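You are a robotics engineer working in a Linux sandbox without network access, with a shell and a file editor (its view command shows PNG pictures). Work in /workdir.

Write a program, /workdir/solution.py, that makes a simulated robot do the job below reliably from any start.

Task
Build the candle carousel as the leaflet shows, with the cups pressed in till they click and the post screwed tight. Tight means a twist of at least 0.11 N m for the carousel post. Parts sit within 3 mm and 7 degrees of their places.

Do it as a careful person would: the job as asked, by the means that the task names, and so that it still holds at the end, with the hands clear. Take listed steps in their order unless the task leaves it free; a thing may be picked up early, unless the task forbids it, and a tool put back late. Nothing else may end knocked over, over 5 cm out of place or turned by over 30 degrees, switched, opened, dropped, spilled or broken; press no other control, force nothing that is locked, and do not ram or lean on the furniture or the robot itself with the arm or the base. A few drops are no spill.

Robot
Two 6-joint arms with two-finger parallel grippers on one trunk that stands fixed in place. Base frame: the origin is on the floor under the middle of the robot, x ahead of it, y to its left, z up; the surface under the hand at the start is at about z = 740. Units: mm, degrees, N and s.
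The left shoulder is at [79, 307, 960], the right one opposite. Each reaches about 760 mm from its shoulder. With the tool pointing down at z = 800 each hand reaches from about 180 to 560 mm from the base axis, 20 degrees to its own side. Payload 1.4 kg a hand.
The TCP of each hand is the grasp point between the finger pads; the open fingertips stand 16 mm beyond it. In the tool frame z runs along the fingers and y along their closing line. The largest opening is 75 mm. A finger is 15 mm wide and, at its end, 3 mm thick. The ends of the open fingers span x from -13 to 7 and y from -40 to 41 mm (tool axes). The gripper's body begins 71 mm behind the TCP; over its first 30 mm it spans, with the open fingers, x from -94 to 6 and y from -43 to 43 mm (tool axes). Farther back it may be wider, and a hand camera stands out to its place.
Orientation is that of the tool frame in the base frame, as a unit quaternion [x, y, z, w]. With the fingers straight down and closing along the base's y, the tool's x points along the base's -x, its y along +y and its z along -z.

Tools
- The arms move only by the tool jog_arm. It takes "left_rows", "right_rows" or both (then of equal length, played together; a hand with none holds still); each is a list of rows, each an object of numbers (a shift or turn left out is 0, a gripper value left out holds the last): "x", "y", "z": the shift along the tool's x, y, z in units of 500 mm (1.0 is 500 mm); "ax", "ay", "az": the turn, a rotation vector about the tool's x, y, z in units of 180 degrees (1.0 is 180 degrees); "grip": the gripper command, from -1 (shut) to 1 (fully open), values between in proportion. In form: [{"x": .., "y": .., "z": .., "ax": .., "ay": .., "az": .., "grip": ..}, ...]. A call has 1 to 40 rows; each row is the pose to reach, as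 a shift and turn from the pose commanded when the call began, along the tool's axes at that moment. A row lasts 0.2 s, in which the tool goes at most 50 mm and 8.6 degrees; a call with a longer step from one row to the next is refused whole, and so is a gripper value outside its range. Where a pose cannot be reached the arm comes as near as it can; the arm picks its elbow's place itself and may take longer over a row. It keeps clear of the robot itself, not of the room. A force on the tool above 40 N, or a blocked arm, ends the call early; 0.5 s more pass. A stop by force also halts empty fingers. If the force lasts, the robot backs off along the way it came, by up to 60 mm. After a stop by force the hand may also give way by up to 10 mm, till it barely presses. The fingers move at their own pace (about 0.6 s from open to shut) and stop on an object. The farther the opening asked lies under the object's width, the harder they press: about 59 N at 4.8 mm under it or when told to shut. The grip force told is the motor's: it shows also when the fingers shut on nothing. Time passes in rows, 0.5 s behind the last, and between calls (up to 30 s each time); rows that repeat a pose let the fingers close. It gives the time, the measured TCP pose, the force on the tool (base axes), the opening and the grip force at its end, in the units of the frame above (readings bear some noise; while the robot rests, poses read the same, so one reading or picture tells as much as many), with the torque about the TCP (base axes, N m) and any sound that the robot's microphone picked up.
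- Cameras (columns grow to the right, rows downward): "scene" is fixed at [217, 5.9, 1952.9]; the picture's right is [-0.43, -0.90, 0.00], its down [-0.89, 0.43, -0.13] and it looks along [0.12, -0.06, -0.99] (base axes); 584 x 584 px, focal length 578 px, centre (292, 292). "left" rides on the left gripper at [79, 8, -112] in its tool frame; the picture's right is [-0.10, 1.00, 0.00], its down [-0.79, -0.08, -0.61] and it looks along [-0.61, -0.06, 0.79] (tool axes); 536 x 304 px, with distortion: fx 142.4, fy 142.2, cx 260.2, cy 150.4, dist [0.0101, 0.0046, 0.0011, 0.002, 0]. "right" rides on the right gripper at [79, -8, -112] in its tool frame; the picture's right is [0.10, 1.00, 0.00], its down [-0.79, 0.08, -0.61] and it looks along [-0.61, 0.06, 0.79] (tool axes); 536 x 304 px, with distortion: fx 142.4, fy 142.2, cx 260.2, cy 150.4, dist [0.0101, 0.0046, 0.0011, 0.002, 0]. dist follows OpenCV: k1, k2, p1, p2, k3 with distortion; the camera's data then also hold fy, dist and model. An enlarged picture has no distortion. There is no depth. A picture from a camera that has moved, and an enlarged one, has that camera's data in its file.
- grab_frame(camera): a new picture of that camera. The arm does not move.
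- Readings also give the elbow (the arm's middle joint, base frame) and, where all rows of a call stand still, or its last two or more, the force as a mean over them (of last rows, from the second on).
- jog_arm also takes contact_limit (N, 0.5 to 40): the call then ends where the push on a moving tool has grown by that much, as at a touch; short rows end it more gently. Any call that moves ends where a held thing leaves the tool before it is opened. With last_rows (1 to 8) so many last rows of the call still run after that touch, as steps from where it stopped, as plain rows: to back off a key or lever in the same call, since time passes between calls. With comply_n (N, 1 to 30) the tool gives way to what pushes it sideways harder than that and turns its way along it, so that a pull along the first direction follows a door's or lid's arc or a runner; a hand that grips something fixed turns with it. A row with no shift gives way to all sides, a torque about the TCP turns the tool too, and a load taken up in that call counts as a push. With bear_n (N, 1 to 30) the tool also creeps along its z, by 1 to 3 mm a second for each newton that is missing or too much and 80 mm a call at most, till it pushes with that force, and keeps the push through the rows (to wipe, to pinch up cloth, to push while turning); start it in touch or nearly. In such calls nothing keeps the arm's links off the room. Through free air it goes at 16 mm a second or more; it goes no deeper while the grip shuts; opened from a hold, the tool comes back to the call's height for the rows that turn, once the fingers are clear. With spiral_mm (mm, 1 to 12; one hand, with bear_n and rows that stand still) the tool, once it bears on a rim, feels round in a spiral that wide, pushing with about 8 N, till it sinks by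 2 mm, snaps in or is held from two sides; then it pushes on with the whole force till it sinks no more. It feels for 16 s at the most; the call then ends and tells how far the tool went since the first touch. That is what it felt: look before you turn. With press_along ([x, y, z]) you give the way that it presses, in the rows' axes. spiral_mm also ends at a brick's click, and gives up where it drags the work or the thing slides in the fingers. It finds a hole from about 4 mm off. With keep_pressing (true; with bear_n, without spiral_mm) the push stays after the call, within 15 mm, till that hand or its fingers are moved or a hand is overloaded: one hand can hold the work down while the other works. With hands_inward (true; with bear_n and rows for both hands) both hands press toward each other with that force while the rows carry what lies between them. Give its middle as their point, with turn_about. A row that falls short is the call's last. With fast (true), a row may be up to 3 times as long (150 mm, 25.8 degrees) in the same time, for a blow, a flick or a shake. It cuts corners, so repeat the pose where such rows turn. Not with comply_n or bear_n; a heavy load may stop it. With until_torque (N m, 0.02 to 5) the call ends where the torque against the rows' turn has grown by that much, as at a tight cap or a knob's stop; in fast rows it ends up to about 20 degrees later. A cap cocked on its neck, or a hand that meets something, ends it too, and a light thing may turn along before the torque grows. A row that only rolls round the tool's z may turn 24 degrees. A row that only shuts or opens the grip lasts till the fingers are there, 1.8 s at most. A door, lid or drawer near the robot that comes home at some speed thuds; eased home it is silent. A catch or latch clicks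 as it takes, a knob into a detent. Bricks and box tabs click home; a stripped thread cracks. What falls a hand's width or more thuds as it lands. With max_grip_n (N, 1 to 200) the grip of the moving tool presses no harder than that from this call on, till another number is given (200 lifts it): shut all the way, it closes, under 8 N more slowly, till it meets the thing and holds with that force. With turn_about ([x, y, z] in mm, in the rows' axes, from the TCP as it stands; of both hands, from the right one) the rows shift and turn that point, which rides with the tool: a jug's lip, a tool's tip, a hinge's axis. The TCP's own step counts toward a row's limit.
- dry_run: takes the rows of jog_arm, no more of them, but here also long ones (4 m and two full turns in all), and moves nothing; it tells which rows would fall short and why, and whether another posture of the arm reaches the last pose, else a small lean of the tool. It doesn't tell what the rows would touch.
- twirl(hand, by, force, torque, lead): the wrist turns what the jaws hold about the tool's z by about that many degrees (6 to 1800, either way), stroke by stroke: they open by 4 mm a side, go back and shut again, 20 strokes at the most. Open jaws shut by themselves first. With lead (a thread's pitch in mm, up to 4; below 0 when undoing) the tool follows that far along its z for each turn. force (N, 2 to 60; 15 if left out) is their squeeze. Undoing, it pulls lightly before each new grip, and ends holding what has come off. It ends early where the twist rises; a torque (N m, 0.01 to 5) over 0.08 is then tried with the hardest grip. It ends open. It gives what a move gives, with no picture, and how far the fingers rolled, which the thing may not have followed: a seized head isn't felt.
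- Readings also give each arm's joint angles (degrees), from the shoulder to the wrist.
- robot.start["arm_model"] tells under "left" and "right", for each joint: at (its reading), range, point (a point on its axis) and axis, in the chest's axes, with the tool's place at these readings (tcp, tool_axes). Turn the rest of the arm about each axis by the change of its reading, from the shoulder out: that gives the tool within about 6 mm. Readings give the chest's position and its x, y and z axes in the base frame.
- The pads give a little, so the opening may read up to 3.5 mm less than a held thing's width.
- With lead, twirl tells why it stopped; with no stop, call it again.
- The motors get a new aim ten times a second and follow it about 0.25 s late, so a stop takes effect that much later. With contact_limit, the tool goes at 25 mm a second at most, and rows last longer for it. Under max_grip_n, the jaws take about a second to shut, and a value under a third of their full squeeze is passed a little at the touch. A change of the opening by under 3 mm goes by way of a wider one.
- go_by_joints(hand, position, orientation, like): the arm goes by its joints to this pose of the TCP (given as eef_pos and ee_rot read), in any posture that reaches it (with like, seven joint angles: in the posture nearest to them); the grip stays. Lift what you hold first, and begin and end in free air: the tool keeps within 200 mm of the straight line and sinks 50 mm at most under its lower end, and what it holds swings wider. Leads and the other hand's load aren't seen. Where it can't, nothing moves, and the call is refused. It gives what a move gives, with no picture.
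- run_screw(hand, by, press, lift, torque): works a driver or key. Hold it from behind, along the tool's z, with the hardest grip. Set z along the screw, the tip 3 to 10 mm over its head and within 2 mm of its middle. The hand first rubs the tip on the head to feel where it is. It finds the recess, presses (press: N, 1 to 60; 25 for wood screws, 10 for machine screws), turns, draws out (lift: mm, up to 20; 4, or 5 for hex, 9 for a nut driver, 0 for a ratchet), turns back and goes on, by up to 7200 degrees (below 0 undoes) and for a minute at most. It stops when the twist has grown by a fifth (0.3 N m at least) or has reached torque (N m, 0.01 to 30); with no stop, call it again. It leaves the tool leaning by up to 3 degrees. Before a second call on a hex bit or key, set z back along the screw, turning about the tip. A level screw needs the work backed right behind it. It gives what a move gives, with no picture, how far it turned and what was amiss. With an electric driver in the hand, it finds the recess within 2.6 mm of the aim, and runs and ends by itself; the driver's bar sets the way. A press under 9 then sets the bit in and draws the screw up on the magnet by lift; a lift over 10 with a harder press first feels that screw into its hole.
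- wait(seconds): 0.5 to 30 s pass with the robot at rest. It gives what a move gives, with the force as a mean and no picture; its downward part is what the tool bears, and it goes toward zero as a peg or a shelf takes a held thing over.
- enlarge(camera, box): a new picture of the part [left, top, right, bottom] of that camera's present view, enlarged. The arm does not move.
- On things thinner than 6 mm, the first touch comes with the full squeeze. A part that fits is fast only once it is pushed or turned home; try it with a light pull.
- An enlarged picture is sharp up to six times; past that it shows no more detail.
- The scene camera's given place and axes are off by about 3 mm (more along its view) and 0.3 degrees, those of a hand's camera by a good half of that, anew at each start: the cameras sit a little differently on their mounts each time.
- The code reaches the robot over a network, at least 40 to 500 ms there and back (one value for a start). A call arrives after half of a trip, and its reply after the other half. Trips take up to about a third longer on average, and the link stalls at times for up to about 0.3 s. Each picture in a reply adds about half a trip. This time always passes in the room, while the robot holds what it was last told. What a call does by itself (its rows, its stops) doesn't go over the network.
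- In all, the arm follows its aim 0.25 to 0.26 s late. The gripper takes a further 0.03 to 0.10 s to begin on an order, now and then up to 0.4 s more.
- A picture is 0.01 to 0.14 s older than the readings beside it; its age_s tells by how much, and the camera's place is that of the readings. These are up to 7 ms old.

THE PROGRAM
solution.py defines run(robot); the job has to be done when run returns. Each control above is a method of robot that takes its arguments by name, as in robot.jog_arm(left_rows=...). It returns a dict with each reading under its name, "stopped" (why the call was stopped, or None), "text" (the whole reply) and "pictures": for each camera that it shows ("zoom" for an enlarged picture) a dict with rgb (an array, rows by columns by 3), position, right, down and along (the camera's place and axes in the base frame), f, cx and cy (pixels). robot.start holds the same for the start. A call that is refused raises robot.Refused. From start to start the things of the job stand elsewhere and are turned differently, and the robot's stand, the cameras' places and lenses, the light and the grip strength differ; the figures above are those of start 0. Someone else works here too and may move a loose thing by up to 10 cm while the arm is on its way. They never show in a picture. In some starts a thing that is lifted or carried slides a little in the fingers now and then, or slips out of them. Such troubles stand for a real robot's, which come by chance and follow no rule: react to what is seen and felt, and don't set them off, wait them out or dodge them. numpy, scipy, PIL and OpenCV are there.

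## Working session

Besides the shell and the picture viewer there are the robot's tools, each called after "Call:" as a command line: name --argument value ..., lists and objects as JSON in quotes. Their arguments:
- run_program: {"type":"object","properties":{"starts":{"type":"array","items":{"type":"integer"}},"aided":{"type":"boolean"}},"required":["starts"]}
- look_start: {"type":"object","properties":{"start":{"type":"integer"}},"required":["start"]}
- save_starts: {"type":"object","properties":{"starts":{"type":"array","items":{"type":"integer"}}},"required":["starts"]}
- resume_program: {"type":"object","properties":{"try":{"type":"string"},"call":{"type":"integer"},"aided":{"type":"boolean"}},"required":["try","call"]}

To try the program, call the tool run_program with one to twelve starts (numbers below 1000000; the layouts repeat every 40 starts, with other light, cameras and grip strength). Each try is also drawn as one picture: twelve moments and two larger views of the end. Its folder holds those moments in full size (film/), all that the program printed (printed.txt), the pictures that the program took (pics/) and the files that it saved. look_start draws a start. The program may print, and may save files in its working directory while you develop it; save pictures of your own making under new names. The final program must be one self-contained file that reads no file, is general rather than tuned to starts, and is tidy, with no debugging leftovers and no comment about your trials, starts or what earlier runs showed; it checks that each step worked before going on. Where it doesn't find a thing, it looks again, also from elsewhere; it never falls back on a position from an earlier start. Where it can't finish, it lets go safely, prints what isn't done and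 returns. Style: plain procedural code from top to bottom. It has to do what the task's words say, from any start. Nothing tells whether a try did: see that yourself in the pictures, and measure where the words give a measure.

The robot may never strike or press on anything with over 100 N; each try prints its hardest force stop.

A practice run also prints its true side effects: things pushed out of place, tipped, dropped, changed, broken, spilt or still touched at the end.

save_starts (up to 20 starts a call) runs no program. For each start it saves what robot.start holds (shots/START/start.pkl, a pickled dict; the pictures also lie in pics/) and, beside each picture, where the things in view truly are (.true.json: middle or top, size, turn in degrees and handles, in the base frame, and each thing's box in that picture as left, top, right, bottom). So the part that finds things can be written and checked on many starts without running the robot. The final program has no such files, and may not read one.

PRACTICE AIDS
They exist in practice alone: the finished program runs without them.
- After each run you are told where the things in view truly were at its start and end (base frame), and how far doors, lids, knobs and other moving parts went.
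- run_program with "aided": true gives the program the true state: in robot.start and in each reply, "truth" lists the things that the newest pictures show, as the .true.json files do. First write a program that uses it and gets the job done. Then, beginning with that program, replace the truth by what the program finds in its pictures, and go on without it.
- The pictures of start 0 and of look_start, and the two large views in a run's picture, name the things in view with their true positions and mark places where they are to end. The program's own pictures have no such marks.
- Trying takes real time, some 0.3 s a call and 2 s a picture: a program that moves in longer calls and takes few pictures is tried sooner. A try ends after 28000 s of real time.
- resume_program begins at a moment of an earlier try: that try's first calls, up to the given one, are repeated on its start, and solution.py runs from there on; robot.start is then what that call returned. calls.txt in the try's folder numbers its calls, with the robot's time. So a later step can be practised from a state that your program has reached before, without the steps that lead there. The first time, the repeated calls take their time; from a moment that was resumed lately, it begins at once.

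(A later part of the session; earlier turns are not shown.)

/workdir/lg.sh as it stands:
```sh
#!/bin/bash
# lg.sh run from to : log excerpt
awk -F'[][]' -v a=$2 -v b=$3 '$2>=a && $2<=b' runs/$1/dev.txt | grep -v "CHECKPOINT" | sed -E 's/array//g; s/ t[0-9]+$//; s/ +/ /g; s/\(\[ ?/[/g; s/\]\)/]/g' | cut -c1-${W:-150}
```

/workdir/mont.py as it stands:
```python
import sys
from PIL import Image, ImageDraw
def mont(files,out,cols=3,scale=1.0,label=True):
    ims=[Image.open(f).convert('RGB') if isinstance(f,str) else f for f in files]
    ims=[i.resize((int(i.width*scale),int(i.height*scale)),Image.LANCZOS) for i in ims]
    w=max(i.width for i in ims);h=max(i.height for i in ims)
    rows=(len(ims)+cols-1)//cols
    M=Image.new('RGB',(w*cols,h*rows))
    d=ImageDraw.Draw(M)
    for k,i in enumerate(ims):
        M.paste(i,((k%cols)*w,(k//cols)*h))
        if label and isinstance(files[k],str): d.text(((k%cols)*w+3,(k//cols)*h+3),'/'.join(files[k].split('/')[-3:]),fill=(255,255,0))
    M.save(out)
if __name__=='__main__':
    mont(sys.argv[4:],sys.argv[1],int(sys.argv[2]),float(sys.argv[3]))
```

```bash
cd /workdir && W=170 ./lg.sh 036_start1 114 135; echo ...;  W=170 ./lg.sh 036_start1 330 404; W=150 ./lg.sh 036_start17 1245 1256; python mont.py /tmp/m.png 3 0.9 $(ls runs/036_start1/ov/*.png | grep -E "/(011[5-9]|012[0-4]|0349|037[0-2]|0402)_" | head -7) $(ls runs/036_start17/ov/*.png | grep -E "/(1247|1251)_")
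```

```text
[114] TROUBLE forced drop of post at [504. -62. 836.] tilt 1
[114] TROUBLE the left arm was stopped: the held thing left the tool 
[118] recognise post pic 118 [503. -62. 837.] q 0.25 ([511.3, -46.2, 776.8], [50., 87., 151.])
[121] recognise post pic 121 [503. -62. 837.] q 0.11 ([532.9, -103. , 768.8], [33., 90., 114.])
[124] recognise post pic 124 [503. -62. 837.] q 0.60 ([820.2, -102.4, 837.7], [7., 0., 1.])
[127] recognise post pic 127 [503. -62. 837.] q 0.55 ([521.3, 4.6, 774.3], [75., 80., 171.])
...
[344] recognise post pic 341 [ 259. -242. 750.] q 0.45 ([251.6, -309.2, 757.3], [89., 88., -3.])
[344] recognise post pic 343 [ 510. -394. 750.] q 0.73 ([516. , -387.6, 751.2], [-86., 87., -177.])
[344] recognise post pic 340 [ 262. -345. 750.] q 0.71 ([256. , -344.8, 750.5], [-30., 90., 58.])
[344] recognise post pic 333 [535. 58. 750.] q 0.78 ([526.3, 58.8, 776.5], [56., 88., -23.])
[347] recognise post pic 347 [526. 59. 777.] q 0.98 ([533.2, 72. , 774.4], [12., 84., -66.])
[349] recognise post pic 349 [533. 72. 774.] q 0.96 ([533.9, 74. , 774.5], [3., 80., -76.])
[349] plan post left 29 pick 47 onward 35 finish 35 best pick 24 best finish 10 turn 0.0 tilts 29 60
[352] see post q 0.93 at [515.4 -20.8 772.7] [ 2.1 81.5 -75.9] d [0.5 0.3 2.1] rot 1.1
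[355] see post q 0.94 at [515.2 -20.6 772.3] [ -1.1 81.2 -79.1] d [-0.1 0.2 -0.4] rot 0.6
[361] load post q 0.91 first 0.91 change [-0.9 0.1 1.7 -0. -0.1 0.8] w 18.9
[361] seat costs [40.]
[363] load post q 0.84 first 0.84 change [-0.3 -0.1 0.7 -0. -0.2 -0.2] w 18.9
[364] see base q 0.98 at [501.3 -63.7 761.6] [61.1 0. -0. ] d [-1.2 -3.6 0.4] rot 0.1
[366] see base q 0.97 at [499.5 -65.9 761.8] [61.3 0. 0. ] d [-1.9 -2.3 0.2] rot 0.2
[368] see base q 0.95 at [499.8 -66. 762.2] [61.2 0.1 0. ] d [ 0.3 -0.1 0.4] rot 0.1
[370] see base q 0.94 at [501.3 -64. 762.4] [61.1 0. 0. ] d [1.5 2. 0.2] rot 0.1
[372] load post q 0.42 first 0.36 change [-0. 0. 0. -0. -0. -0.] w 18.1
[372] TROUBLE the post does not show between the fingers 
[374] seat costs [126.]
[374] table cost 49.0 [380. -60. 740.] -120.0 0.0
[376] load post q 0.67 first 0.30 change [ 6.9 -1.6 7.8 1.3 29.1 0.2] w 18.1
[378] TROUBLE something is in the way of the left hand 
[380] seat costs [84.]
[380] table cost 30.0 [380. -60. 740.] 30.0 0.0
[382] load post q 0.60 first 0.22 change [-0.8 1.7 4.4 -1.1 -0.1 0.6] w 18.1
[389] route 120 5
[392] recognise post pic 392 [379. -57. 837.] q 0.48 ([378.7, -15.5, 772.7], [166., 84., 123.])
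[395] recognise post pic 395 [379. -57. 837.] q 0.12 ([362.4, -46.5, 836.4], [-119., 0., 0.])
[398] recognise post pic 398 [379. -57. 837.] q 0.81 ([334.9, -57. , 777.7], [175., 81., 133.])
[400] recognise post pic 400 [335. -57. 778.] q 0.90 ([340. , -49.5, 771.3], [16., 88., -26.])
[402] recognise post pic 402 [340. -50. 771.] q 0.96 ([338.9, -48.2, 771.8], [-39., 77., -81.])
[402] plan post left 26 pick 4 onward 75 finish 223 best pick 4 best finish 10 turn 0 tilts 3 90
[1247] recognise vane pic 1247 [ 380. -260. 751.] q 1.00 ([379.9, -259.6, 750.3], [40., 8., 146.])
[1247] plan vane left 86 pick 65 onward 128 finish inf best pick 8 best finish 44 turn 0 tilts 47 168
[1251] see vane q 0.26 at [ 359.3 -284.5 759.3] [ 39.7 8.1 145.7] d [ 5.1 -7.2 0.1] rot 0.5
[1251] TROUBLE the vane is not where it was seen 
[1255] recognise vane pic 1255 [ 380. -260. 750.] q 1.00 ([380.4, -260.2, 750.3], [40., 8., 145.])
[1255] plan vane left 86 pick 68 onward 128 finish inf best pick 9 best finish 44 turn 0 tilts 48 168
```

View /tmp/m.png

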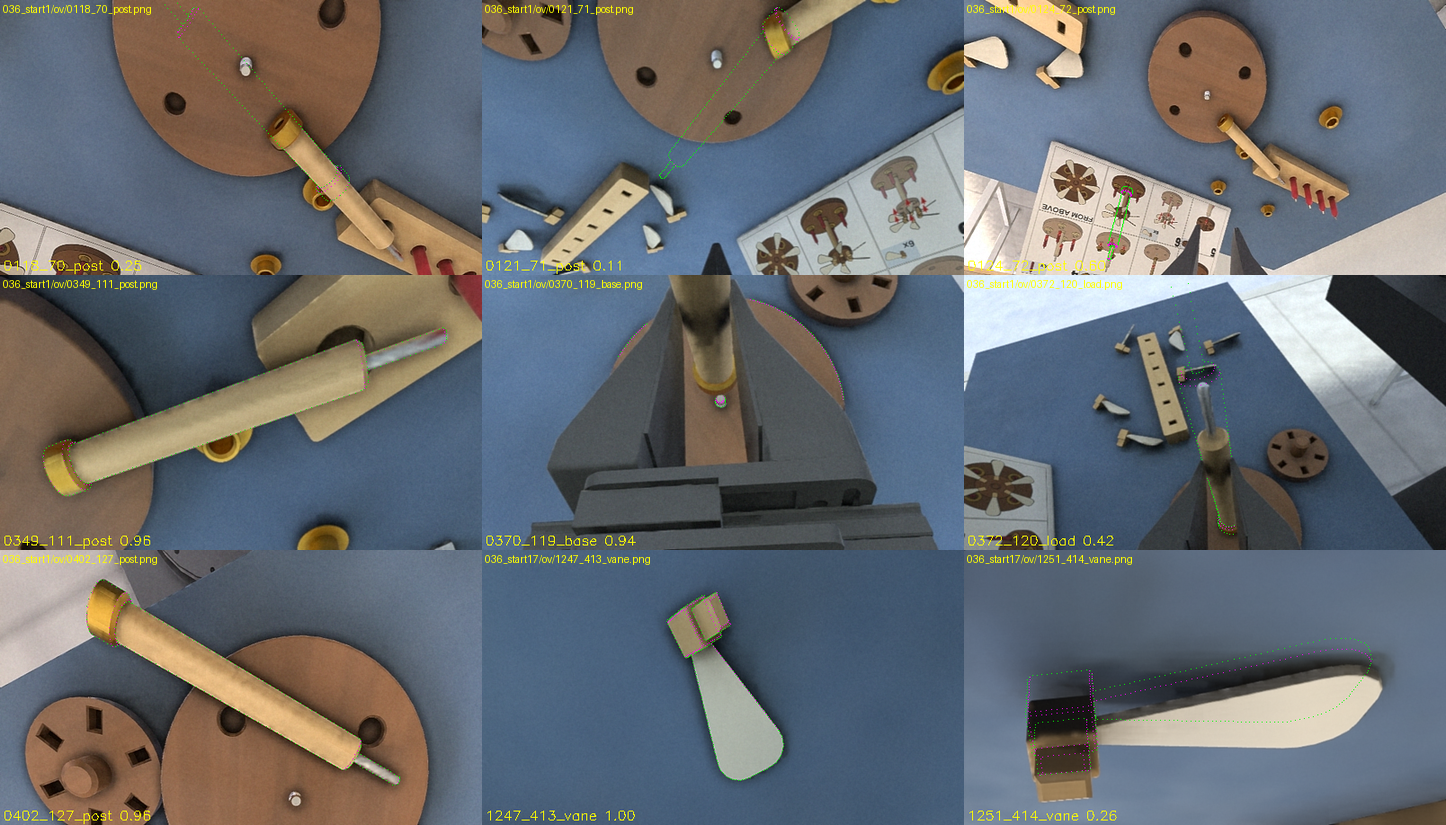

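```bash
cd /workdir && W=150 ./lg.sh 036_start14 880 890; echo ...; W=150 ./lg.sh 036_start14 940 968; echo ...; W=150 ./lg.sh 036_start14 1034 1057; echo; W=150 ./lg.sh 036_start18 335 380 | grep -E "push|TROUBLE|plan|TEXT|seat"; W=150 ./lg.sh 036_start18 640 662; W=150 ./lg.sh 036_start0 452 470
```

```text
[880] TROUBLE forced drop of vane at [ 575. -257. 814.] tilt 150
[880] TROUBLE the right arm was stopped: the held thing left the tool 
[883] recognise vane pic 883 [ 566. -226. 758.] q 0.90 ([584.4, -238.7, 749.2], [101., -8., 90.])
[883] plan vane right 75 pick 12 onward 195 finish inf best pick 12 best finish 21 turn 0 tilts 21 110
[886] see vane q 0.99 at [ 581.8 -274.9 743.4] [100.1 -7.8 89.8] d [-3.2 -4.2 -1.2] rot 0.8
[889] TROUBLE something is in the way of the right hand 
...
[943] see hub q 0.75 at [376. -61.7 940.5] [-120.5 0. -0.1] d [-0.2 0.2 0.7] rot 0.5
[944] see vane q 0.96 at [359.9 -90.4 940.6] [-119.7 4.9 -1.1] d [ 0.5 -0.5 -0.2] rot 1.4
[944] sits vane q 0.96 [0.84 0.67 0.12] tilt 5.0
[946] recognise vane pic 946 [ 483. -469. 746.] q 0.98 ([477.7, -470. , 748.4], [-99., -4., -76.])
[946] nudge vane [ 477.69 -469.98 748.42] right cost 29 pick then 2 0 60.0 20 -15
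[949] see vane q 0.87 at [ 477. -434.6 744.4] [-99.1 -5.3 -76.2] d [-0.7 3.1 -0.4] rot 1.1
[951] TROUBLE something is in the way of the right hand 
[956] recognise vane pic 956 [ 477. -467. 749.] q 0.96 ([478.7, -468.3, 748.5], [-99., -4., -76.])
[956] nudge vane [ 478.67 -468.26 748.47] right cost 18 pick then 2 0 150.0 28 -15
[959] see vane q 0.94 at [ 479.7 -434.6 744.4] [-99. -4.4 -76. ] d [ 1.2 1.5 -0.3] rot 0.1
[961] TROUBLE something is in the way of the right hand 
[966] recognise vane pic 966 [ 480. -467. 748.] q 0.97 ([477.7, -470.1, 748.7], [-99., -4., -76.])
[968] recognise vane pic 968 [ 640. -436. 741.] q 1.00 ([631.1, -435.3, 747.1], [-96., -5., -75.])
[968] plan vane right 16 pick 20 onward 105 finish inf best pick 20 best finish 22 turn 0 tilts 30 105
...
[1034] see hub q 0.73 at [374.5 -59.2 939.8] [-150.2 0.1 0.1] d [-0.4 0.2 0.4] rot 0.2
[1035] see vane q 1.00 at [346.5 -42.4 940.5] [149.2 5.9 -0.6] d [0.2 0.3 0.5] rot 1.1
[1035] sits vane q 1.00 [ 0.66 -0.42 0.76] tilt 5.9
[1038] recognise vane pic 1038 [ 478. -470. 749.] q 0.97 ([478.4, -468.2, 748.3], [-99., -4., -76.])
[1038] nudge vane [ 478.4 -468.18 748.34] right cost 17 pick then 2 0 150.0 28 -15
[1041] see vane q 0.95 at [ 479.7 -434.5 744.6] [-99. -4.3 -76. ] d [ 1.5 1.5 -0.1] rot 0.2
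[1043] TROUBLE something is in the way of the right hand 
[1048] recognise vane pic 1048 [ 480. -467. 748.] q 0.97 ([476.8, -470.1, 748.2], [-99., -4., -76.])
[1048] plan vane right 18 pick 112 onward 101 finish inf best pick 112 best finish 24 turn 0 tilts 44 120
[1051] see vane q 0.87 at [ 476.6 -437.4 743.9] [-99.3 -4.6 -76. ] d [-0.2 0.5 -0.6] rot 0.4
[1054] see vane q 0.87 at [ 476.4 -436.8 743.5] [-99.3 -4.6 -75.9] d [-0.1 0.6 -0.4] rot 0.1
[1056] TROUBLE something is in the way of the right hand 

[345] TEXT jog_arm right hand out of reach, approached as far as the arm can: row 6 (row 6: the arm would meet the robot's body; short by 10.0 mm and 
[345] pushed cup 14.0 gap 3.9 height nan clicks 0 [0.1, 0.3, 1.8]
[346] TEXT jog_arm right hand out of reach, approached as far as the arm can: row 1 (row 1: the arm would meet the robot's body; short by 11.0 mm and 
[346] pushed cup 19.599999999999998 gap -2.5 height nan clicks 0 [2.7, 1.8, 2.0]
[347] TEXT jog_arm right hand out of reach, approached as far as the arm can: row 1 (row 1: the arm would meet the robot's body; short by 10.0 mm and 
[347] pushed cup 25.2 gap -1.9 height nan clicks 0 [1.8, 2.0, 1.9]
[358] TEXT jog_arm right hand out of reach, approached as far as the arm can: row 6 (row 6: the arm would meet the robot's body; short by 6.0 mm and 1
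[358] pushed cup 14.0 gap 6.3 height nan clicks 0 [-1.1, 0.0, 12.4]
[360] TEXT jog_arm right hand out of reach, approached as far as the arm can: row 8 (row 8: the arm would meet the robot's body; short by 12.0 mm and 
[360] pushed cup 19.599999999999998 gap 4.6 height nan clicks 0 [0.5, -0.1, 10.7]
[362] TEXT jog_arm right hand out of reach, approached as far as the arm can: row 11 (row 11: the arm would meet the robot's body; short by 11.0 mm an
[362] pushed cup 25.2 gap 4.4 height nan clicks 0 [0.1, -0.7, 9.4]
[373] TEXT jog_arm right hand out of reach, approached as far as the arm can: row 7 (row 7: the arm would meet the robot's body; short by 13.0 mm and 
[373] pushed cup 14.0 gap 5.9 height nan clicks 0 [1.2, 1.7, 7.0]
[375] TEXT jog_arm right hand out of reach, approached as far as the arm can: row 8 (row 8: the arm would meet the robot's body; short by 12.0 mm and 
[375] pushed cup 19.599999999999998 gap 4.4 height nan clicks 0 [-1.2, 0.2, 10.2]
[377] TEXT jog_arm right hand out of reach, approached as far as the arm can: row 11 (row 11: the arm would meet the robot's body; short by 10.0 mm an
[377] pushed cup 25.2 gap 3.6 height nan clicks 0 [-1.6, -1.2, 11.7]
[378] TROUBLE the cup does not go into its seat 
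[640] recognise candle pic 640 [560. 31. 777.] q 0.29 ([561.4, 67.7, 779.9], [11., -12., 19.])
[643] recognise candle pic 643 [560. 31. 777.] q 0.89 ([587.9, 86. , 750.2], [-155., 87., 47.])
[645] recognise candle pic 645 [588. 86. 750.] q 0.74 ([584.5, 83.3, 754. ], [-167., 85., 24.])
[645] nudge candle [584.46 83.34 753.98] left cost 64 pick then 46 180 300.0 12 45
[648] see candle q 0.04 at [624.1 70.4 750.8] [-167.2 84.7 23.6] d [ 3.5 -6. -0. ] rot 0.0
[650] TROUBLE something is in the way of the left hand 
[655] recognise candle pic 655 [584. 83. 754.] q 0.79 ([588.2, 78.3, 759.7], [-163., 78., 14.])
[657] recognise candle pic 657 [588. 78. 760.] q 0.79 ([588.6, 79. , 761.4], [-166., 76., 13.])
[657] TROUBLE no way was found to take the candle to its place 
[660] recognise candle pic 660 [589. 79. 761.] q 0.73 ([588.7, 79.5, 762.2], [-167., 76., 12.])
[660] TROUBLE no way was found to take the candle to its place 
[453] recognise candle pic 453 [ 410. -156. 776.] q 0.08 ([385.7, -149.7, 776.8], [175., 27., 3.])
[455] recognise candle pic 455 [ 410. -156. 776.] q 0.88 ([468.6, -173.2, 766.8], [143., 44., 8.])
[457] recognise candle pic 457 [ 469. -173. 767.] q 0.99 ([478.3, -184.1, 754. ], [-38., 66., 17.])
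[457] plan candle right 0 pick 15 onward 20 finish 20 best pick 5 best finish 2 turn 0.0 tilts 18 50
[460] see candle q 0.68 at [ 456.9 -152.8 741.7] [-34.5 69.1 18.7] d [-2.6 2.9 2.1] rot 3.7
[463] see candle q 0.69 at [ 457. -153.3 742.8] [-30.9 71.5 19.7] d [ 0.1 -0.5 1.1] rot 3.5
[466] TROUBLE the fingers missed the candle 
```

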